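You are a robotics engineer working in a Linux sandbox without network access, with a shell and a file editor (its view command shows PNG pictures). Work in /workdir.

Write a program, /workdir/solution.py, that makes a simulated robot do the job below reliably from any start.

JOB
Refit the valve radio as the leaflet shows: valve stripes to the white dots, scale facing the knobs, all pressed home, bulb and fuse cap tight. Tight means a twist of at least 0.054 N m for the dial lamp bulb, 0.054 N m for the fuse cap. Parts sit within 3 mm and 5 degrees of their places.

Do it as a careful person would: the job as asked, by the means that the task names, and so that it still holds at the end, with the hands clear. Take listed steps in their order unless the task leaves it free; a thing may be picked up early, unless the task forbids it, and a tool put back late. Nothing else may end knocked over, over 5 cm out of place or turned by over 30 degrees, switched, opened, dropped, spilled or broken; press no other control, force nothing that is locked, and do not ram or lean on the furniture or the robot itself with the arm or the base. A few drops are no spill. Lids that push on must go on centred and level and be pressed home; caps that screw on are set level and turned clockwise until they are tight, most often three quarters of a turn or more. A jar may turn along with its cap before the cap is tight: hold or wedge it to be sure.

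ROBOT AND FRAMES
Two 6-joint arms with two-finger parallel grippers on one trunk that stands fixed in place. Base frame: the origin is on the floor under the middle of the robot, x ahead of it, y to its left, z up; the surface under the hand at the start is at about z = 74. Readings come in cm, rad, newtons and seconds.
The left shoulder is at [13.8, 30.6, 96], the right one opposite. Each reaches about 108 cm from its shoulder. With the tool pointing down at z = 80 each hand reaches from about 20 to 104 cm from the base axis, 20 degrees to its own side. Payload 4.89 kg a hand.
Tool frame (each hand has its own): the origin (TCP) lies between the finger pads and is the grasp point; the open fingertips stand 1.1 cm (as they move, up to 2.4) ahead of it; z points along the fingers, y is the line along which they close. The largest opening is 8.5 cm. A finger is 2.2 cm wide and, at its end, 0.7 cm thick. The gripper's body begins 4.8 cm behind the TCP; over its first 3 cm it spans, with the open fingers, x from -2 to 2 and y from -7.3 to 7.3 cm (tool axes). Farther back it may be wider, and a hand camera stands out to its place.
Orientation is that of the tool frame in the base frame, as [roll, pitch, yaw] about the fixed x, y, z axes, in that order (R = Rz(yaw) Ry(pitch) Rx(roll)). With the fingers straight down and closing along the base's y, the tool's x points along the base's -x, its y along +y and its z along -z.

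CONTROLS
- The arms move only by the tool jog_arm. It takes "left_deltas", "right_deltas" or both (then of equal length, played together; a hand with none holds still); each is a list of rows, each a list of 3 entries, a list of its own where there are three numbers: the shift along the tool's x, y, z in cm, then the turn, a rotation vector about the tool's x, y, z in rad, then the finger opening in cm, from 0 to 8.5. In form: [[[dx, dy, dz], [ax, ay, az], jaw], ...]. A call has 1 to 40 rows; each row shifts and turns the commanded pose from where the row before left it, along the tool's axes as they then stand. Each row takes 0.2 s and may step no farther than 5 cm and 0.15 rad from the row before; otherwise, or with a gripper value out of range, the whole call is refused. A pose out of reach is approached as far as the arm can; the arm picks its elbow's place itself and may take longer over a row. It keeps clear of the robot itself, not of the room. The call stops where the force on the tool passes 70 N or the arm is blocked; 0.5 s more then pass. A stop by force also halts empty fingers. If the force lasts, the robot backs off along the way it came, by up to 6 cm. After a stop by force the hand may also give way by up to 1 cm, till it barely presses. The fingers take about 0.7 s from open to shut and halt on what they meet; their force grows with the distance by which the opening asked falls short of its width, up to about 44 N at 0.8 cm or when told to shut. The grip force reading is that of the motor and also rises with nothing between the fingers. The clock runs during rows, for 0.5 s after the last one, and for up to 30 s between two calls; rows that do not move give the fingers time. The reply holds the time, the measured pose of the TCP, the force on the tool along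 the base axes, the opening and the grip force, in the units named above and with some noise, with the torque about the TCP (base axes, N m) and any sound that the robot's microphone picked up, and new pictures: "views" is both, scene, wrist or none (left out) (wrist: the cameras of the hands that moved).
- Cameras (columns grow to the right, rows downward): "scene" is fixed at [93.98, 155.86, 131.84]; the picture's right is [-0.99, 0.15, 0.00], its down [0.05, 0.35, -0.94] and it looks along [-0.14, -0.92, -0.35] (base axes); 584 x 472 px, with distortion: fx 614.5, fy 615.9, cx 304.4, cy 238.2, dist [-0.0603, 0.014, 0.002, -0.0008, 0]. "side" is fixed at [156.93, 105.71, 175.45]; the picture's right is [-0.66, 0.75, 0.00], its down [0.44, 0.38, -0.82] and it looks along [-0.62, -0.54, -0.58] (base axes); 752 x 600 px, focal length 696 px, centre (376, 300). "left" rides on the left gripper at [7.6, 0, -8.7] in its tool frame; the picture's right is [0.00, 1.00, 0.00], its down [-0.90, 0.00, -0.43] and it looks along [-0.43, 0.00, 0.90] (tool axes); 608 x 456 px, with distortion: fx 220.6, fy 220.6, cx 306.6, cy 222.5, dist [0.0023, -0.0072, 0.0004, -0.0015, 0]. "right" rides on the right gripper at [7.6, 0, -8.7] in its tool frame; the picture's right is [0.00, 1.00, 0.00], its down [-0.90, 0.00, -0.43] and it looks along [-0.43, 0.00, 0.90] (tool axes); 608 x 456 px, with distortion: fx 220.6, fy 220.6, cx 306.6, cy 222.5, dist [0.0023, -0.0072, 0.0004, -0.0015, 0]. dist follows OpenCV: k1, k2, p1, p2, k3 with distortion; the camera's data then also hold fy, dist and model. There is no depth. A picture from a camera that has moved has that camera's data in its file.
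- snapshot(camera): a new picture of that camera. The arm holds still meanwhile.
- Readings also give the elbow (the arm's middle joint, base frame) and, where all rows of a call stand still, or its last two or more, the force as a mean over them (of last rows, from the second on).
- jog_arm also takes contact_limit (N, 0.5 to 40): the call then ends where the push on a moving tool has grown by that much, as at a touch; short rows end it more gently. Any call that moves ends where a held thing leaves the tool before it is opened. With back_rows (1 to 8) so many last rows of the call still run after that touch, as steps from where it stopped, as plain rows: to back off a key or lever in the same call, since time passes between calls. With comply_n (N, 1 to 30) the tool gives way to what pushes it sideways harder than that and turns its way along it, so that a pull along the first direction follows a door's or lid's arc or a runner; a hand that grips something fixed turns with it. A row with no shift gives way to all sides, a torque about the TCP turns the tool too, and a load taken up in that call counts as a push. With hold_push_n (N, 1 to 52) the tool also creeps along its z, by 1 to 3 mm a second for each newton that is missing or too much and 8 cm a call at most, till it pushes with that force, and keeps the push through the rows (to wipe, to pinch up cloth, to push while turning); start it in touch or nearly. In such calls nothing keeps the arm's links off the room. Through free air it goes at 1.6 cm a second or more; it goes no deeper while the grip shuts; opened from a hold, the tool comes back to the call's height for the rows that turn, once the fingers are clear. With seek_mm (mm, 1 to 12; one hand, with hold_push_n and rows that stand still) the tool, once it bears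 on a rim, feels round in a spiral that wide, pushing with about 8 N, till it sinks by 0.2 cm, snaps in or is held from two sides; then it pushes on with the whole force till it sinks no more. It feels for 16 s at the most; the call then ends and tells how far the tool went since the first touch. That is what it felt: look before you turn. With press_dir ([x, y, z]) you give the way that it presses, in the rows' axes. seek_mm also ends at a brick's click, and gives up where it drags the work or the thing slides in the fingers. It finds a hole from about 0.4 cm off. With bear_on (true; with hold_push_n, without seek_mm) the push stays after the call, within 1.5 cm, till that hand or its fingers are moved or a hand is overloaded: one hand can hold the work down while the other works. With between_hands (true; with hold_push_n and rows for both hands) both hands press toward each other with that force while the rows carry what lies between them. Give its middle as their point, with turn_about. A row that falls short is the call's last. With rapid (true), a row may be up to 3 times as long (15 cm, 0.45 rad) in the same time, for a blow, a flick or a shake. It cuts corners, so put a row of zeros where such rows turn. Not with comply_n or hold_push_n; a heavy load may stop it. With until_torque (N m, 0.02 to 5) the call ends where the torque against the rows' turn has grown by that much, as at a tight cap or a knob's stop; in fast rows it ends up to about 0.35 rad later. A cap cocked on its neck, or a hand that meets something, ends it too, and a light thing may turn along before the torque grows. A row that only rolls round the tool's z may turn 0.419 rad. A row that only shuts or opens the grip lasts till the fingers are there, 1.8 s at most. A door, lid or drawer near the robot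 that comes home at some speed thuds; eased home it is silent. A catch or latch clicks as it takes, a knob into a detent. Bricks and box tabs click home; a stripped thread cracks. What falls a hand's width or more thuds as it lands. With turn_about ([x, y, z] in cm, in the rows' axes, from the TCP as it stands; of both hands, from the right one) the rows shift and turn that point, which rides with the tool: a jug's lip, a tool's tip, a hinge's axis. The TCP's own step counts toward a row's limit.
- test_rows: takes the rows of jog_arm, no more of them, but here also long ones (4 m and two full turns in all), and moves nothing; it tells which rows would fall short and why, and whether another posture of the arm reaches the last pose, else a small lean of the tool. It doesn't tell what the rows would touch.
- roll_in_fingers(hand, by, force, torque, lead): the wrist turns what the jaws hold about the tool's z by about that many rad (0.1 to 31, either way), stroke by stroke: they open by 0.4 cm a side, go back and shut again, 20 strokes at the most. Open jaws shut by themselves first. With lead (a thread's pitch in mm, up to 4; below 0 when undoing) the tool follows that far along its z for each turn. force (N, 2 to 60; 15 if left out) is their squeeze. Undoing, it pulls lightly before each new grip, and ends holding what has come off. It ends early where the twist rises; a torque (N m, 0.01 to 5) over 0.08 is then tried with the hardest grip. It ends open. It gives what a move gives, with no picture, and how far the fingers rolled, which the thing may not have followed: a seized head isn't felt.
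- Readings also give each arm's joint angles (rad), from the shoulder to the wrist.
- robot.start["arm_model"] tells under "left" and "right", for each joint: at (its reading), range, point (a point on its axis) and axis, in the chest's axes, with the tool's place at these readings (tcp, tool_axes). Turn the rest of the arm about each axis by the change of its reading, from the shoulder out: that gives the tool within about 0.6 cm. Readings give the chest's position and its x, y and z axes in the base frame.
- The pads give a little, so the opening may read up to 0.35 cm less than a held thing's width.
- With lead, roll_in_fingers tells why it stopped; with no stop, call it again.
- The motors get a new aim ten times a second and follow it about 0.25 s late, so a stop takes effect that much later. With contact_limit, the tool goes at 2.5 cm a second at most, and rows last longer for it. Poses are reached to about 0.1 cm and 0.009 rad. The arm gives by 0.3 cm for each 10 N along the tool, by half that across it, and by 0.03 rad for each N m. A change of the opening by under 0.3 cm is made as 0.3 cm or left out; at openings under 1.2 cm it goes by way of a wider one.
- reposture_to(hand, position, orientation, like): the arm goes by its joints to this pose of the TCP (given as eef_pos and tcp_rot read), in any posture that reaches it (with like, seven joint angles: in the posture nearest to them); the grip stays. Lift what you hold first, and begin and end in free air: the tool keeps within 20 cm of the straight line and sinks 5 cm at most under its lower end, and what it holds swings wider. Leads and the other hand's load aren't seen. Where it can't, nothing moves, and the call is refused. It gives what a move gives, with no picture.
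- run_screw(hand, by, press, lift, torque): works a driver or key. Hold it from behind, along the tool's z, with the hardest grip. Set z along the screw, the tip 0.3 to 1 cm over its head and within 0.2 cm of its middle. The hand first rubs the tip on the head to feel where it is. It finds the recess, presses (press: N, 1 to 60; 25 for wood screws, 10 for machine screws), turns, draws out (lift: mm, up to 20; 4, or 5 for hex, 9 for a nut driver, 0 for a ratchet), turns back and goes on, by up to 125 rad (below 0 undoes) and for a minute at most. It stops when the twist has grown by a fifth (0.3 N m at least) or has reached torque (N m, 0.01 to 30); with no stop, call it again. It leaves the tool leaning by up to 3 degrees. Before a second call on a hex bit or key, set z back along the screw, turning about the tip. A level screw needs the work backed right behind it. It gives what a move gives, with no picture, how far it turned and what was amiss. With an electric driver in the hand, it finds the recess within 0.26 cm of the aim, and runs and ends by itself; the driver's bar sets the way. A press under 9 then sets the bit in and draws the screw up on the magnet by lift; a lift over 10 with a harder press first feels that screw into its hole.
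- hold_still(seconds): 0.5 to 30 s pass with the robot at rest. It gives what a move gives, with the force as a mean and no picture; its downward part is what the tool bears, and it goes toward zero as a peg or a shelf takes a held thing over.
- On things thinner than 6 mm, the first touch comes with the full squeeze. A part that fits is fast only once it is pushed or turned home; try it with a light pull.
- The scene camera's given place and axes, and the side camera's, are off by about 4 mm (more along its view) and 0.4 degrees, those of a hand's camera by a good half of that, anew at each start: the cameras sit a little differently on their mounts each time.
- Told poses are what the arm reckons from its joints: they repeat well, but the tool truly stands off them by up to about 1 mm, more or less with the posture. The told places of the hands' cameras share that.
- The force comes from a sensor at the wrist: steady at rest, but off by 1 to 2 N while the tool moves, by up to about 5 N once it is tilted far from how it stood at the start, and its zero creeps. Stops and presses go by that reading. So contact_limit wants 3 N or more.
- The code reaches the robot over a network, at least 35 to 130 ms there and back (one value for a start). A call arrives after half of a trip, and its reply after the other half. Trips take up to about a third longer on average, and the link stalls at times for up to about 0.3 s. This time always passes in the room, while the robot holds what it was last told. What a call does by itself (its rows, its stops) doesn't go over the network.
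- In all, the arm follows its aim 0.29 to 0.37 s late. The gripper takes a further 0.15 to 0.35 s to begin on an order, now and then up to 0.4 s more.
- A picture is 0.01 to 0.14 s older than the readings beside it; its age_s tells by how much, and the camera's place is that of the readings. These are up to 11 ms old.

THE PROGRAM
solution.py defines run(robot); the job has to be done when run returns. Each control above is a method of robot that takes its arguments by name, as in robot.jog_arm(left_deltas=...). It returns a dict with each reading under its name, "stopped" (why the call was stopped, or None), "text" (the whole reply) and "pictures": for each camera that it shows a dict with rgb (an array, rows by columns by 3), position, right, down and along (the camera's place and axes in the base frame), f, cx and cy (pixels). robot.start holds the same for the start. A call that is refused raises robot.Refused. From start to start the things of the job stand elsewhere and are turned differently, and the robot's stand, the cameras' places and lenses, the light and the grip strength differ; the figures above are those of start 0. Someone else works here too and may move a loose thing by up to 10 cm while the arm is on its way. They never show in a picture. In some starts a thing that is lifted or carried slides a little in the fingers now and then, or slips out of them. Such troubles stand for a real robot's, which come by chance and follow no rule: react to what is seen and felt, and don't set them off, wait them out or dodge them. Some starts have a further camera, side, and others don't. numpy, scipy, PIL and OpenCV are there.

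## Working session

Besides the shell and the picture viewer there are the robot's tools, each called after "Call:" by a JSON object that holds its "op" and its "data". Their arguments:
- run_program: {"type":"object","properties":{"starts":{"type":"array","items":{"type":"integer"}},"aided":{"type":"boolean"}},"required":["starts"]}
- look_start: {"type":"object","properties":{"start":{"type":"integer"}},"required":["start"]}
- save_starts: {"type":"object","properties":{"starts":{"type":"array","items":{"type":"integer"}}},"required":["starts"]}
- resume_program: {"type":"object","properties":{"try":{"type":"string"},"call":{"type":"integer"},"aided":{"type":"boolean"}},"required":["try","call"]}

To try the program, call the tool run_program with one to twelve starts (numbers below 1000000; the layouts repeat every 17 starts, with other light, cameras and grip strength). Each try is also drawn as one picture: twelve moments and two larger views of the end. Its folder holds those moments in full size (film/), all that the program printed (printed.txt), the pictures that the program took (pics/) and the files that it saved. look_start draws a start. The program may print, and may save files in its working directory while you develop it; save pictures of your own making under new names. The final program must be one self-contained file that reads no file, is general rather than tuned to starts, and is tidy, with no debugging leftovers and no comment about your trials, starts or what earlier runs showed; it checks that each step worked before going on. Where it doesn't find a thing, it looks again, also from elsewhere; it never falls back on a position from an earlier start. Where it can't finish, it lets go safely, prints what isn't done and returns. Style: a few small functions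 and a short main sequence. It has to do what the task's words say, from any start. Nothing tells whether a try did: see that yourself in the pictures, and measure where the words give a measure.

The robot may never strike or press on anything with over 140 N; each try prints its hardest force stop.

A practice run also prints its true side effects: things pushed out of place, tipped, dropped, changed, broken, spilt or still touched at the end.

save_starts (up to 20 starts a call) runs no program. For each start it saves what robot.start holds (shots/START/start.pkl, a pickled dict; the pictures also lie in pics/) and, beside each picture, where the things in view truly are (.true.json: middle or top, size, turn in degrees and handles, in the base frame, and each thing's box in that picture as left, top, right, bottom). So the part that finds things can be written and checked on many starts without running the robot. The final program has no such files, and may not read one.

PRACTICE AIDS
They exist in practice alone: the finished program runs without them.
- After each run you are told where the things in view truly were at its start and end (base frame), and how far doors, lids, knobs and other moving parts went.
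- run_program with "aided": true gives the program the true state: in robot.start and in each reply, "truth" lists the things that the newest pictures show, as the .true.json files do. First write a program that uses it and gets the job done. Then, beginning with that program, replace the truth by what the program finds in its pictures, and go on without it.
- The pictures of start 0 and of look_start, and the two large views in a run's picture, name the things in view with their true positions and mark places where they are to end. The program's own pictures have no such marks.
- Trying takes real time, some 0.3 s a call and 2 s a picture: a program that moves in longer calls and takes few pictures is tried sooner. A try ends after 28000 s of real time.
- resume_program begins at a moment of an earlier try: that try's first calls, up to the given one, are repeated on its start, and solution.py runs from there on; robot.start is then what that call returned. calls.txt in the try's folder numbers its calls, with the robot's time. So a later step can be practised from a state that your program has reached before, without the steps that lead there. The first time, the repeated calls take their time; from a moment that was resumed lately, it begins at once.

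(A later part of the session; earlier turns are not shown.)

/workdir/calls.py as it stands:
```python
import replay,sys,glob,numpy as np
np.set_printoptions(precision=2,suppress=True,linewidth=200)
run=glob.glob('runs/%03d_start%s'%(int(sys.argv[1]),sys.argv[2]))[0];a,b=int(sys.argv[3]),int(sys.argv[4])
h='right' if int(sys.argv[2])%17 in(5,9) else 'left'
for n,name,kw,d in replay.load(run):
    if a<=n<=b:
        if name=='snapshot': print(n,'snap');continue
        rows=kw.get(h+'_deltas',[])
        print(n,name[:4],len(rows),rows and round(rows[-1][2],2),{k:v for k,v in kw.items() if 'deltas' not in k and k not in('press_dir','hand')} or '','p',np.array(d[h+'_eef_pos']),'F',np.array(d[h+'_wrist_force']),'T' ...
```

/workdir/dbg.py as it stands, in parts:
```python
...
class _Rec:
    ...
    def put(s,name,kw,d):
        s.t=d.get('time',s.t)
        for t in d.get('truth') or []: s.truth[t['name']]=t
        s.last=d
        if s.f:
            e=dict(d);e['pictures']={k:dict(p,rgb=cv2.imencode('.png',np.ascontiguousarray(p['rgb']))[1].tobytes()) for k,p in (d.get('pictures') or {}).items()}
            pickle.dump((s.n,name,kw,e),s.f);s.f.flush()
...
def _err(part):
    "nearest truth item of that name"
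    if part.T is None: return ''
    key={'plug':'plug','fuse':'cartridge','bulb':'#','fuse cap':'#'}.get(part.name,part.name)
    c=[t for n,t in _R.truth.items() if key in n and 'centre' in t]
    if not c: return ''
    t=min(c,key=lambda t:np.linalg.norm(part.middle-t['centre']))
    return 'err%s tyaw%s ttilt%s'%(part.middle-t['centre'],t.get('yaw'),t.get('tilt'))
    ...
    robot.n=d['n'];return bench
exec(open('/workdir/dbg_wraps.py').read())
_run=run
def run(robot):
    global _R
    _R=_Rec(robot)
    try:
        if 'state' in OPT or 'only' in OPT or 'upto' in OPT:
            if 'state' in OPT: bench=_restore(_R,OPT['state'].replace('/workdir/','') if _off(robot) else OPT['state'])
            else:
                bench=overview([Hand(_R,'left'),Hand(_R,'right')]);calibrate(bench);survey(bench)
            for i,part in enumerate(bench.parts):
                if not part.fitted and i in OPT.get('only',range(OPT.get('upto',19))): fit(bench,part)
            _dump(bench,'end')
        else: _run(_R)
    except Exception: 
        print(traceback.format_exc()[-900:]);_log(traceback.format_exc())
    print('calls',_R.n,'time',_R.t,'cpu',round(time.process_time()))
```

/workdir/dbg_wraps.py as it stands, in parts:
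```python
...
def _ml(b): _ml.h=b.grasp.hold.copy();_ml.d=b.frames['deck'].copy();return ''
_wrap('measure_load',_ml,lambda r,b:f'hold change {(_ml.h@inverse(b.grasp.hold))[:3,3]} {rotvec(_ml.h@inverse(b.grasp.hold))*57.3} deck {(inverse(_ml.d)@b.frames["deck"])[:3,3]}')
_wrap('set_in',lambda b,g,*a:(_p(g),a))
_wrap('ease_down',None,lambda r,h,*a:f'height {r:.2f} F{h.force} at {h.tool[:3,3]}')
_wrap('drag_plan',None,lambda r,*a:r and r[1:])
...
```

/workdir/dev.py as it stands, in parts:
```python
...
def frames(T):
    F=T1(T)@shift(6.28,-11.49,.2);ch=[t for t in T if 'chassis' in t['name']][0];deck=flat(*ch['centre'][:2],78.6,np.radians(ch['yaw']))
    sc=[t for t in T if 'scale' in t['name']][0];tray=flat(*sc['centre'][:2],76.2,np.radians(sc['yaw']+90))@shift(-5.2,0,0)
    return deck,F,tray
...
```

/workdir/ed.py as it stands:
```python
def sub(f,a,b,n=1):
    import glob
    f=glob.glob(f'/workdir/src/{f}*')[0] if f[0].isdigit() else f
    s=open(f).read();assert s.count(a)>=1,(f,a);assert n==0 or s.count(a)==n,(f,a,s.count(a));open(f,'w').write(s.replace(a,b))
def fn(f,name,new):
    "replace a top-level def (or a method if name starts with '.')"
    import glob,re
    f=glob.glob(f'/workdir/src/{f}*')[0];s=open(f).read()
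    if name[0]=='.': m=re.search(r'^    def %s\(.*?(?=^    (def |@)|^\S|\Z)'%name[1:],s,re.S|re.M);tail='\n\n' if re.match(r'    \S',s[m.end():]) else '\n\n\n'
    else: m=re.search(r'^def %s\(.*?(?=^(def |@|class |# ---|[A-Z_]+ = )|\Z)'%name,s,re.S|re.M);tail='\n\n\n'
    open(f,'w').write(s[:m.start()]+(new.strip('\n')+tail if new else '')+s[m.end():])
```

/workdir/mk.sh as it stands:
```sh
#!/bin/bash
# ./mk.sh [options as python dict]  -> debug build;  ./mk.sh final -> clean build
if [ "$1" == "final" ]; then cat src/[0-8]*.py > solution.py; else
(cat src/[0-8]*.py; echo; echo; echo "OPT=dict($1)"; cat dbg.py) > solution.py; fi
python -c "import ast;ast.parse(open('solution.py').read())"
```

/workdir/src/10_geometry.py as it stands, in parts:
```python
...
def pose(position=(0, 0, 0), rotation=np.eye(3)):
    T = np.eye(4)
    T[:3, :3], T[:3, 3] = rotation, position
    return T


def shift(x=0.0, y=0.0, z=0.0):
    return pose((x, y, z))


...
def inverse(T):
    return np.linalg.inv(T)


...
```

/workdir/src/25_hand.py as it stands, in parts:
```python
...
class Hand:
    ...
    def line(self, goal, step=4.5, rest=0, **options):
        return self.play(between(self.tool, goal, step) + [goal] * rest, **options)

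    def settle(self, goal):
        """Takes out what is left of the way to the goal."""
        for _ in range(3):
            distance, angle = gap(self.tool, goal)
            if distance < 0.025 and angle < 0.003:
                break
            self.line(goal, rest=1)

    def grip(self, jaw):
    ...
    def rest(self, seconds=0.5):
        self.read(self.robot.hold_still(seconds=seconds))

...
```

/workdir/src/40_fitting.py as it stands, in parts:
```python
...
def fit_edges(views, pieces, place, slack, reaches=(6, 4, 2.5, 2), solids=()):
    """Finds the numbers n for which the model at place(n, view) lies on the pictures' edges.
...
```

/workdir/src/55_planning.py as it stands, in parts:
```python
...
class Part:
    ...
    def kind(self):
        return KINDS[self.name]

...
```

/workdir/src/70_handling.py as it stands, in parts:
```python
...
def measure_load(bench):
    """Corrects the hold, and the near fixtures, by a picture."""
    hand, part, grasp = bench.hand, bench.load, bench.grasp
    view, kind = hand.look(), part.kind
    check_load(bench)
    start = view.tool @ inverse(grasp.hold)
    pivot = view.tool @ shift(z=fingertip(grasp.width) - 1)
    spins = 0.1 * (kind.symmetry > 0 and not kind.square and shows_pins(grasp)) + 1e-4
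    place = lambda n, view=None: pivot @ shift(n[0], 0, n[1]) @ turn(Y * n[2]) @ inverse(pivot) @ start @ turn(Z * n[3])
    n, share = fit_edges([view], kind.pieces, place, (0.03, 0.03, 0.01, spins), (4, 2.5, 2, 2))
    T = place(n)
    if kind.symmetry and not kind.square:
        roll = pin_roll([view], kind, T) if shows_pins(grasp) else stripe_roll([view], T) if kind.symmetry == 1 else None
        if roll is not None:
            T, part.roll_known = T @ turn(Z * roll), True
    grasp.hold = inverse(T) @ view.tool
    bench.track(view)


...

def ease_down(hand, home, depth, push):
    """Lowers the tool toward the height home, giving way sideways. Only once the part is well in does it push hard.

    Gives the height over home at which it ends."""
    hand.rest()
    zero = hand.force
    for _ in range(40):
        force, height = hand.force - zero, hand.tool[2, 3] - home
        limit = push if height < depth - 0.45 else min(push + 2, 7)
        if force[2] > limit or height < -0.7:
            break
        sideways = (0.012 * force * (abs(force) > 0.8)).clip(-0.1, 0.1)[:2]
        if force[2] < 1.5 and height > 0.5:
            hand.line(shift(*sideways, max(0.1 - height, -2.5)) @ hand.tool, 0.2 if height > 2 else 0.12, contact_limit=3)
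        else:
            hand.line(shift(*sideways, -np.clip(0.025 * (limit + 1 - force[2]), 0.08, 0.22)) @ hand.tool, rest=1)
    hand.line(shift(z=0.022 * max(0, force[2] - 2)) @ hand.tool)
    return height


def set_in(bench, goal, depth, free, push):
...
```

```bash
cd /workdir && python - <<'EOF'
from ed import *
fn('70','ease_down','''
def ease_down(hand, home, depth, push):
    """Lowers the tool toward the height home, giving way sideways. Only once the part is well in does it push hard.

    Gives the height over home at which it ends."""
    hand.rest()
    zero = hand.force
    for _ in range(60):
        force, height = hand.force - zero, hand.tool[2, 3] - home
        limit, room = (push, height) if height < depth - 0.45 else (min(push + 2, 7), height - depth)
        if force[2] > limit or height < -0.7:
            break
        sideways = (0.012 * force * (abs(force) > 0.8)).clip(-0.1, 0.1)[:2]
        if force[2] < 1.5 and room > 0.6:
            hand.line(shift(*sideways, 0.3 - room) @ hand.tool, 0.2, rest=1, contact_limit=4)
        else:
            hand.line(shift(*sideways, -np.clip(0.025 * (limit + 1 - force[2]), 0.1, 0.25)) @ hand.tool, rest=1)
    hand.line(shift(z=0.022 * max(0, force[2] - 2)) @ hand.tool)
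    return height
''')
sub('25','''            if distance < 0.025 and angle < 0.003:
                break
            self.line(goal, rest=1)
''','''            if distance < 0.04 and angle < 0.003:
                break
            self.line(pose(0.75 * goal[:3, 3] + 0.25 * self.tool[:3, 3], goal[:3, :3]), rest=1)
''')
sub('70','''    n, share = fit_edges([view], kind.pieces, place, (0.03, 0.03, 0.01, spins), (4, 2.5, 2, 2))
''','''    n, share = fit_edges([view], kind.pieces, place, (0.03, 0.03, 0.01, spins), (4, 2.5, 2, 2))
    n *= part.name != "scale"
''')
EOF
python - <<'EOF'
from ed import *
sub('dbg_wraps.py',"""deck {(inverse(_ml.d)@b.frames["deck"])[:3,3]}')""","""deck {(inverse(_ml.d)@b.frames["deck"])[:3,3]} {_err(replace(b.load,T=b.hand.tool@inverse(b.grasp.hold)))}')""")
sub('dbg.py',"for t in d.get('truth') or []: s.truth[t['name']]=t","""if d.get('truth') and name in('snapshot','start'):
            s.truth.update({k:t for k,t in s.truth.items()});names=[t['name'] for t in d['truth']]
            for i,t in enumerate(d['truth']): s.truth[t['name']+str(names[:i].count(t['name']))]=t""")
sub('dbg.py',"'fuse':'cartridge'","'fuse':'mains'")
sub('dbg.py',"print(traceback.format_exc()[-900:]);","print(traceback.format_exc()[-300:]);")
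EOF
./mk.sh "upto=19"
```

```text
(no output)
```

Call:
{"op": "run_program", "data": {"starts": [12,9], "aided": true}}

```text
start 12: the program ran to its end; ended at 568 s after 403 calls; force stops 0; side effects: wireless coil is still touched; picture: runs/022_start12/film.png
truly, at the start (base frame, cm): radio chassis middle [73.4, 28.5, 78.8], turned -135.0 degrees; mains fuse middle [41.6, 16.6, 76.4], turned -132.0 degrees; tuning scale middle [41.2, 8.7, 81.2], turned 138.0 degrees; rectifier valve middle [102.2, 40.1, 75.5], turned -172.0 degrees; output valve middle [107.4, 53.1, 75.5], turned -45.0 degrees; detector valve middle [82.9, 52.8, 78.7], turned 164.0 degrees; amplifier valve middle [97.2, 34.7, 75.4], turned 26.0 degrees; mixer valve middle [72.3, 57.0, 75.4], turned -141.0 degrees; square coil can middle [73.3, 49.0, 75.5], turned 46.0 degrees; square coil can middle [76.7, 66.0, 75.5], turned -137.0 degrees; smoothing capacitor middle [87.7, 57.3, 78.6], turned -45.0 degrees; voltage plug middle [92.3, 61.6, 76.8], turned -72.0 degrees; telescopic aerial middle [102.7, 51.1, 80.1], turned -45.0 degrees; round screening can middle [57.4, 9.6, 79.5], turned -132.0 degrees; round screening can middle [53.2, 4.9, 79.5], turned -132.0 degrees; control knob middle [52.7, 13.4, 77.1], turned -132.0 degrees
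truly, at the end (base frame, cm): radio chassis middle [73.4, 28.5, 78.8], turned -135.0 degrees; mains fuse middle [41.6, 16.6, 76.4], turned -132.0 degrees; tuning scale middle [78.3, 19.3, 83.6], turned -135.0 degrees; rectifier valve middle [102.2, 40.1, 75.5], turned -172.0 degrees; output valve middle [107.4, 53.1, 75.5], turned -45.0 degrees; detector valve middle [82.9, 52.8, 78.7], turned 164.0 degrees; amplifier valve middle [97.2, 34.7, 75.4], turned 26.0 degrees; mixer valve middle [72.3, 57.0, 75.4], turned -141.0 degrees; square coil can middle [73.3, 49.0, 75.5], turned 46.0 degrees; square coil can middle [98.7, 46.7, 80.0], turned 105.0 degrees; smoothing capacitor middle [87.7, 57.3, 78.6], turned -45.0 degrees; voltage plug middle [92.3, 61.6, 76.8], turned -71.0 degrees; telescopic aerial middle [90.6, 32.4, 82.4], turned -104.0 degrees; round screening can middle [57.4, 9.6, 79.5], turned -132.0 degrees; round screening can middle [53.2, 4.9, 79.5], turned -132.0 degrees; control knob middle [52.7, 13.4, 77.1], turned -132.0 degrees
coil can: it did not go in; trying again
477, in deliver
    set_in(bench, goal, depth, free, push)
    ~~~~~~^^^^^^^^^^^^^^^^^^^^^^^^^^^^^^^^
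  File "solution.py", line 1682, in g
    try: r=f(*a,**k)
           ~^^^^^^^^
  File "solution.py", line 1459, in set_in
    raise Trouble("it did not go in")
<run_path>.Trouble: it did not go in

calls 403 time 567.5 cpu 40

start 9: the program ran to its end; ended at 432 s after 324 calls; force stops 0; side effects: wireless scale is still touched; picture: runs/022_start9/film.png
truly, at the start (base frame, cm): radio chassis middle [69.9, -32.9, 78.8], turned 94.0 degrees; mains fuse middle [40.8, -24.5, 76.4], turned -176.0 degrees; tuning scale middle [35.0, -30.0, 81.2], turned 94.0 degrees; rectifier valve middle [102.5, -41.5, 79.6], turned -90.0 degrees; output valve middle [110.6, -48.4, 75.5], turned -25.0 degrees; detector valve middle [85.5, -41.4, 75.4], turned -122.0 degrees; amplifier valve middle [102.8, -34.3, 78.7], turned 57.0 degrees; mixer valve middle [102.0, -53.7, 75.4], turned 101.0 degrees; square coil can middle [91.5, -12.3, 75.5], turned -35.0 degrees; square coil can middle [87.7, -49.6, 75.5], turned -106.0 degrees; smoothing capacitor middle [91.1, -42.8, 75.5], turned -117.0 degrees; voltage plug middle [89.5, -23.9, 75.0], turned 22.0 degrees; telescopic aerial middle [108.8, -41.5, 80.1], turned -90.0 degrees; round screening can middle [47.2, -40.6, 79.5], turned -176.0 degrees; round screening can middle [41.0, -41.1, 79.5], turned -176.0 degrees; control knob middle [46.5, -34.6, 77.1], turned -176.0 degrees
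truly, at the end (base frame, cm): radio chassis middle [69.9, -32.9, 78.8], turned 94.0 degrees; mains fuse middle [40.8, -24.5, 76.4], turned -176.0 degrees; tuning scale middle [54.0, -26.7, 83.1], turned 4.0 degrees; rectifier valve middle [102.5, -41.5, 79.6], turned -90.0 degrees; output valve middle [110.6, -48.4, 75.5], turned -25.0 degrees; detector valve middle [85.5, -41.4, 75.4], turned -122.0 degrees; amplifier valve middle [102.8, -34.3, 78.7], turned 57.0 degrees; mixer valve middle [102.0, -53.7, 75.4], turned 101.0 degrees; square coil can middle [91.5, -12.3, 75.5], turned -35.0 degrees; square coil can middle [87.7, -49.6, 75.5], turned -106.0 degrees; smoothing capacitor middle [91.1, -42.8, 75.5], turned -117.0 degrees; voltage plug middle [89.5, -23.9, 75.0], turned 22.0 degrees; telescopic aerial middle [61.6, -48.6, 82.4], turned -87.0 degrees; round screening can middle [47.2, -40.6, 79.5], turned -176.0 degrees; round screening can middle [41.0, -41.1, 79.5], turned -176.0 degrees; control knob middle [46.5, -34.6, 77.1], turned -176.0 degrees
scale: it did not go in; trying again
477, in deliver
    set_in(bench, goal, depth, free, push)
    ~~~~~~^^^^^^^^^^^^^^^^^^^^^^^^^^^^^^^^
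  File "solution.py", line 1682, in g
    try: r=f(*a,**k)
           ~^^^^^^^^
  File "solution.py", line 1459, in set_in
    raise Trouble("it did not go in")
<run_path>.Trouble: it did not go in

calls 324 time 432.3 cpu 37
```

```bash
cd /workdir && sed -n '/fit #1/,$p' runs/022_start12/log.txt | head -42 | cut -c1-200; sed -n '/fit #1/,$p' runs/022_start9/log.txt | head -22 | cut -c1-200
```

```text
 124  222s c 37 fit #1 scale
 124  222s c 37   inspect scale
 126  226s c 37     Bench.find_part -> scale (41.26 8.69 76.20 up yaw138 tilt0.0) r0.91 err[ 0.06 -0.01  0.  ] tyaw138.0 ttilt0
 126  226s c 37   inspect -> (41.26 8.69 76.20 up yaw138 tilt0.0) roll_known True err[ 0.06 -0.01  0.  ] tyaw138.0 ttilt0
 126  226s c 38   next_move -> 67 options; tilt0 z8.8 x0.0 w0.40 sl0.7 c-0.1 goal(78.36 19.33 78.60 up yaw-135 tilt0.0) seat=True
 126  226s c 38   pick tilt0 z8.8 x0.0 w0.40 sl0.7 c-0.1 goal(78.36 19.33 78.60 up yaw-135 tilt0.0)
 138  245s c 38   pick -> open 0.4
 139  249s c 38   measure_load 
 140  249s c 38   measure_load -> hold change [-0.  0.  0.] [ 0. -0.  0.] deck [ 0.02 -0.03  0.  ] err[ 0.09  0.04 -0.09] tyaw-135.0 ttilt0
 140  249s c 38   set_in ('(78.32 19.34 78.60 up yaw-135 tilt0.0)', (4.3, 4.9, 26))
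 161  276s c 38     ease_down -> height -0.09 F[-0.1  0.6 16.2] at [78.31 19.35 87.35]
 163  279s c 38 fit #2 coil can
 163  279s c 38   inspect coil can
 165  284s c 38     Bench.find_part -> coil can (74.29 63.73 75.48 ax45 el0) r0.36 err[-0.01  0.09 -0.02] tyaw-137.0 ttilt90
 165  284s c 38   inspect -> (74.29 63.73 75.48 ax45 el0) roll_known True err[-0.01  0.09 -0.02] tyaw-137.0 ttilt90
 165  284s c 39   next_move -> 62 options; tilt60 z4.5 x2.9 w2.96 sl0.2 c5.2 goal(75.27 23.08 77.35 up yaw45 tilt0.0) seat=True
 165  284s c 39   pick tilt60 z4.5 x2.9 w2.96 sl0.2 c5.2 goal(75.27 23.08 77.35 up yaw45 tilt0.0)
 177  308s c 39   pick -> open 3.0
 179  319s c 39   measure_load 
 180  319s c 39   measure_load -> hold change [-0.    0.08 -0.05] [ 1.98  0.   -0.  ] deck [-0.    0.04  0.  ] err[-0.   -0.03 -0.1 ] tyaw135.0 ttilt0
 180  319s c 39   set_in ('(75.28 23.05 77.35 up yaw45 tilt0.0)', (1.25, 1.65, 26))
 199  340s c 39     ease_down -> height 0.40 F[ 1.8 -1.9 13.7] at [72.99 25.24 82.19]
 200  342s c 39     !! set_in it did not go in
 200  342s c 39   recover 
 201  347s c 40     measure_load 
 202  347s c 40     measure_load -> hold change [ 0.   -0.07  0.01] [-0.8 -0.   0. ] deck [-0. -0.  0.] err[ 0.   -0.03 -0.07] tyaw105.0 ttilt2
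 202  347s c 40     set_in ('(98.33 46.70 75.10 up yaw15 tilt0.0)', (1.3, 1.7000000000000002, 3))
 212  358s c 40       ease_down -> height 1.32 F[-0.4 -2.1  3.3] at [97.6  49.68 80.88]
 223  371s c 40       ease_down -> height 1.34 F[-0.2 -2.4  3.2] at [97.79 49.7  80.89]
 235  384s c 40       ease_down -> height 1.33 F[-0.5 -2.9  4.5] at [97.61 49.82 80.89]
 248  398s c 40       ease_down -> height 1.22 F[-0.6 -2.3  5.7] at [97.48 49.63 80.77]
 259  410s c 40       ease_down -> height 1.33 F[-0.3 -2.5  3.1] at [97.35 49.53 80.88]
 270  422s c 40       ease_down -> height 1.32 F[ 0.5 -0.8  3.4] at [97.45 49.49 80.89]
 282  435s c 40       ease_down -> height 1.30 F[-0.3 -2.3  3.3] at [97.64 49.43 80.86]
 293  447s c 40       ease_down -> height 1.34 F[-1.3 -2.2  2.9] at [97.91 49.73 80.9 ]
 306  462s c 40       ease_down -> height 1.36 F[-0.5 -1.2  5.7] at [97.77 49.99 80.91]
 318  475s c 40       ease_down -> height 1.35 F[-0.9 -2.8  4.9] at [97.49 49.99 80.91]
 329  487s c 40       ease_down -> height 1.38 F[-0.7 -2.2  3.1] at [97.32 49.85 80.93]
 342  501s c 40       ease_down -> height 1.33 F[-0.2 -2.1  6.4] at [97.24 49.63 80.88]
 355  515s c 40       ease_down -> height 1.29 F[-0.5 -2.4  4.8] at [97.23 49.44 80.85]
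 366  527s c 40       ease_down -> height 1.28 F[-0.3 -2.4  2.8] at [97.32 49.29 80.84]
 378  540s c 40       ease_down -> height 1.34 F[-0.5 -2.1  4.3] at [97.54 49.3  80.89]
  80  154s c 35 fit #1 scale
  80  154s c 35   inspect scale
  82  158s c 36     Bench.find_part -> scale (34.95 -30.10 76.20 up yaw94 tilt0.0) r0.92 err[-0.05 -0.1   0.  ] tyaw94.0 ttilt0
  82  158s c 36   inspect -> (34.95 -30.10 76.20 up yaw94 tilt0.0) roll_known True err[-0.05 -0.1   0.  ] tyaw94.0 ttilt0
  82  158s c 36   next_move -> 54 options; tilt30 z9.6 x0.3 w0.40 sl0.7 c0.8 goal(59.77 -30.62 78.60 up yaw94 tilt0.0) seat=True
  82  158s c 36   pick tilt30 z9.6 x0.3 w0.40 sl0.7 c0.8 goal(59.77 -30.62 78.60 up yaw94 tilt0.0)
  94  178s c 36   pick -> open 0.4
  95  181s c 36   measure_load 
  96  181s c 36   measure_load -> hold change [-0.  0.  0.] [-0.  0. -0.] deck [-0.02 -0.02  0.  ] err[ 0.11 -0.23  0.1 ] tyaw94.0 ttilt0
  96  181s c 36   set_in ('(59.79 -30.64 78.60 up yaw94 tilt0.0)', (4.3, 4.9, 26))
 125  213s c 36     ease_down -> height 1.85 F[-0.5  1.3 15.5] at [ 59.81 -30.85  90.08]
 126  215s c 36     !! set_in it did not go in
 126  215s c 36   recover 
 127  220s c 36     measure_load 
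 128  220s c 36     measure_load -> hold change [-0.  0. -0.] [-0. -0. -0.] deck [ 0.08 -0.    0.  ] err[-0.72 -0.08 -0.42] tyaw4.0 ttilt10
 128  220s c 36     set_in ('(53.18 -26.70 74.01 up yaw4 tilt0.2)', (1.3, 1.7000000000000002, 3))
 139  232s c 36       ease_down -> height 1.25 F[-1.6  2.6 39.9] at [ 53.37 -26.76  84.89]
 150  244s c 36       ease_down -> height 1.30 F[-5.7  2.4  5.1] at [ 53.62 -26.7   84.95]
 162  257s c 36       ease_down -> height 1.28 F[-5.   1.3  5.1] at [ 53.4  -26.51  84.92]
 174  270s c 36       ease_down -> height 1.27 F[-4.2  1.7  4.2] at [ 53.29 -26.61  84.91]
 185  282s c 37       ease_down -> height 1.26 F[-4.   1.5  4.6] at [ 53.22 -26.74  84.9 ]
 194  292s c 37       ease_down -> height 1.30 F[-4.6  1.5  3.3] at [ 53.39 -26.96  84.94]
```

```bash
cd /workdir && sed -n '/fit #0/,/fit #1/p' runs/022_start12/log.txt | tail -8 | cut -c1-200; python calls.py 22 12 184 200 | cut -c1-130; python calls.py 22 9 100 126 | cut -c1-130
```

```text
  57  126s c 37   measure_load -> hold change [ 0.04 -0.02 -0.02] [-0.14 -0.23 -0.  ] deck [-0.02  0.03  0.  ] err[ 0.08 -0.07 -0.01] tyaw-104.0 ttilt0
  57  126s c 37   set_in ('(90.73 32.42 77.35 up yaw165 tilt0.0)', (1.25, 5.6, 26))
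  71  145s c 37     ease_down -> height 0.81 F[ 0.4 -1.8  5.9] at [90.45 32.59 86.46]
  83  164s c 37     ease_down -> height 1.22 F[ 0.  -1.5  4.7] at [90.7  32.69 86.87]
  95  183s c 37     ease_down -> height 1.24 F[-1.7 -1.4  5.8] at [90.6  32.86 86.89]
 115  211s c 37         heard: snap
 122  218s c 37     ease_down -> height -0.08 F[ 1.6 -1.4 18.7] at [90.31 32.67 85.57]
 124  222s c 37 fit #1 scale
184 jog_ 2 1.76  p [73.18 25.17 83.42] F [-0.4 -2.6  0.4] T [0.28, 0.02, 0.28] o 3.0 43.8 
185 hold 0 [] {'seconds': 0.5} p [73.18 25.17 83.42] F [-0.3 -2.5  0.6] T [0.28, 0.05, 0.26] o 3.0 44.2 
186 jog_ 2 1.76  p [73.19 25.16 83.22] F [-0.7 -3.   0.4] T [0.29, 0.02, 0.34] o 3.0 43.7 
187 jog_ 2 1.76  p [73.17 25.16 83.05] F [-0.4 -2.4  0.8] T [0.29, 0.06, 0.27] o 3.0 44.4 
188 jog_ 2 1.76  p [73.13 25.23 82.99] F [-1.7 -1.8  4.6] T [0.33, 0.1, 0.27] o 3.0 44.2 
189 jog_ 2 1.76  p [73.05 25.25 82.84] F [-2.5 -1.9  3.3] T [0.33, 0.16, 0.26] o 3.0 43.8 
190 jog_ 2 1.76  p [73.06 25.23 82.76] F [-3.3  0.3  4.2] T [0.3, 0.09, 0.27] o 3.0 43.9 
191 jog_ 2 1.76  p [73.05 25.28 82.67] F [-3.5 -1.5  5.4] T [0.19, 0.1, 0.21] o 3.0 44.2 
192 jog_ 2 1.76  p [73.01 25.22 82.48] F [ 0.1 -3.9  3.5] T [0.24, -0.01, 0.31] o 3.0 43.7 
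193 jog_ 2 1.76  p [73.   25.22 82.42] F [-0.7 -3.   6.8] T [0.13, -0.1, 0.33] o 3.0 43.3 
194 jog_ 2 1.76  p [72.98 25.24 82.31] F [-0.2 -3.2 11.6] T [0.04, -0.2, 0.36] o 3.0 44.0 
195 jog_ 2 1.76  p [73.   25.24 82.25] F [-3.  -3.1 18. ] T [0.03, -0.11, 0.35] o 3.0 43.8 
196 jog_ 2 1.76  p [72.97 25.25 82.22] F [-0.7 -4.  19.9] T [-0.07, -0.24, 0.41] o 3.0 43.7 
197 jog_ 2 1.76  p [72.97 25.27 82.19] F [-3.1 -3.2 24.1] T [-0.18, -0.23, 0.35] o 3.0 43.6 
198 jog_ 2 1.76  p [72.94 25.26 82.17] F [ 0.3 -2.2 27.3] T [-0.13, -0.34, 0.39] o 3.0 43.9 
199 jog_ 1 1.76  p [72.99 25.24 82.19] F [ 1.8 -1.9 13.7] T [0.03, -0.21, 0.34] o 3.0 43.5 
200 jog_ 3 1.76  p [73.04 25.2  82.94] F [-0.2 -2.1  0.3] T [0.25, 0.0, 0.26] o 3.0 44.0 
100 jog_ 2 0.0  p [ 59.77 -30.44  93.19] F [-1.1  1.6 -0.4] T [-0.19, -0.17, 0.06] o 0.4 34.0 
101 hold 0 [] {'seconds': 0.5} p [ 59.77 -30.44  93.19] F [-1.2  1.5 -0.3] T [-0.18, -0.18, 0.06] o 0.4 34.0 
102 jog_ 3 0.0 {'contact_limit': 4} p [ 59.71 -30.39  92.84] F [-1.1  1.6  0.4] T [-0.13, -0.17, 0.06] o 0.4 34.6 
103 jog_ 2 0.0  p [ 59.72 -30.41  92.73] F [-1.1  0.9  3.2] T [-0.04, -0.14, 0.06] o 0.4 34.1 
104 jog_ 2 0.0  p [ 59.75 -30.46  92.67] F [-1.   0.6  5. ] T [0.06, -0.12, 0.06] o 0.4 34.5 
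105 jog_ 2 0.0  p [ 59.75 -30.48  92.62] F [-0.5  0.   5.1] T [0.11, -0.09, 0.05] o 0.4 34.1 
106 jog_ 2 0.0  p [ 59.76 -30.49  92.44] F [-1.  -0.8  4.5] T [0.21, -0.2, 0.11] o 0.4 34.3 
107 jog_ 2 0.0  p [ 59.76 -30.51  92.39] F [-1.2 -0.7  4.7] T [0.17, -0.2, 0.12] o 0.4 33.6 
108 jog_ 2 0.0  p [ 59.76 -30.55  92.31] F [-1.7 -0.1  4.5] T [0.1, -0.24, 0.15] o 0.4 33.9 
109 jog_ 2 0.0  p [ 59.78 -30.49  92.17] F [-0.9 -1.   4.2] T [0.15, -0.12, 0.06] o 0.4 34.0 
110 jog_ 2 0.0  p [ 59.78 -30.56  92.04] F [-1.3 -0.8  4.5] T [0.15, -0.16, 0.09] o 0.4 34.0 
111 jog_ 2 0.0  p [ 59.81 -30.6   91.78] F [-1.9 -0.5  4.7] T [0.11, -0.22, 0.13] o 0.4 33.6 
112 jog_ 2 0.0  p [ 59.8  -30.66  91.55] F [-1.4 -0.2  4.9] T [0.13, -0.18, 0.1] o 0.4 34.0 
113 jog_ 2 0.0  p [ 59.74 -30.66  91.26] F [-0.8 -1.4  4.7] T [0.18, -0.19, 0.04] o 0.4 33.9 
114 jog_ 2 0.0  p [ 59.78 -30.73  91.09] F [-1.2 -1.1  5.1] T [0.14, -0.18, 0.08] o 0.4 34.4 
115 jog_ 2 0.0  p [ 59.81 -30.77  90.83] F [-1.3 -1.7  5.6] T [0.25, -0.15, 0.1] o 0.4 34.2 
116 jog_ 2 0.0  p [ 59.79 -30.78  90.59] F [ 0.2 -1.7  5.7] T [0.22, -0.03, -0.02] o 0.4 34.8 
117 jog_ 2 0.0  p [ 59.78 -30.87  90.34] F [-1.1 -1.6  5.5] T [0.15, -0.14, 0.08] o 0.4 34.0 
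118 jog_ 2 0.0  p [ 59.77 -30.84  90.12] F [-1.1 -1.5  6.5] T [0.2, -0.23, 0.08] o 0.4 34.4 
119 jog_ 2 0.0  p [ 59.8  -30.83  90.11] F [-2.  -0.4 10.9] T [0.11, -0.12, 0.06] o 0.4 34.2 
120 jog_ 2 0.0  p [ 59.86 -30.84  90.09] F [-3.4 -0.9 18.3] T [-0.08, -0.03, 0.09] o 0.4 34.5 
121 jog_ 2 0.0  p [ 59.85 -30.84  90.08] F [-3.7  0.  23.2] T [-0.09, -0.03, 0.09] o 0.4 34.5 
122 jog_ 2 0.0  p [ 59.86 -30.84  90.08] F [-3.8 -0.4 25.4] T [-0.15, -0.02, 0.09] o 0.4 34.0 
123 jog_ 2 0.0  p [ 59.86 -30.84  90.07] F [-3.5 -0.4 25.3] T [-0.2, 0.0, 0.07] o 0.4 34.2 
124 jog_ 2 0.0  p [ 59.79 -30.85  90.08] F [-1.6 -1.  27.1] T [-0.2, -0.04, 0.0] o 0.4 33.8 
125 jog_ 1 0.0  p [ 59.81 -30.85  90.08] F [-0.5  1.3 15.5] T [-0.31, -0.07, -0.02] o 0.4 34.2 
126 jog_ 7 0.0  p [ 59.66 -30.98  92.5 ] F [-1.5  1.1 -1.4] T [-0.21, -0.21, 0.07] o 0.4 34.1 
```

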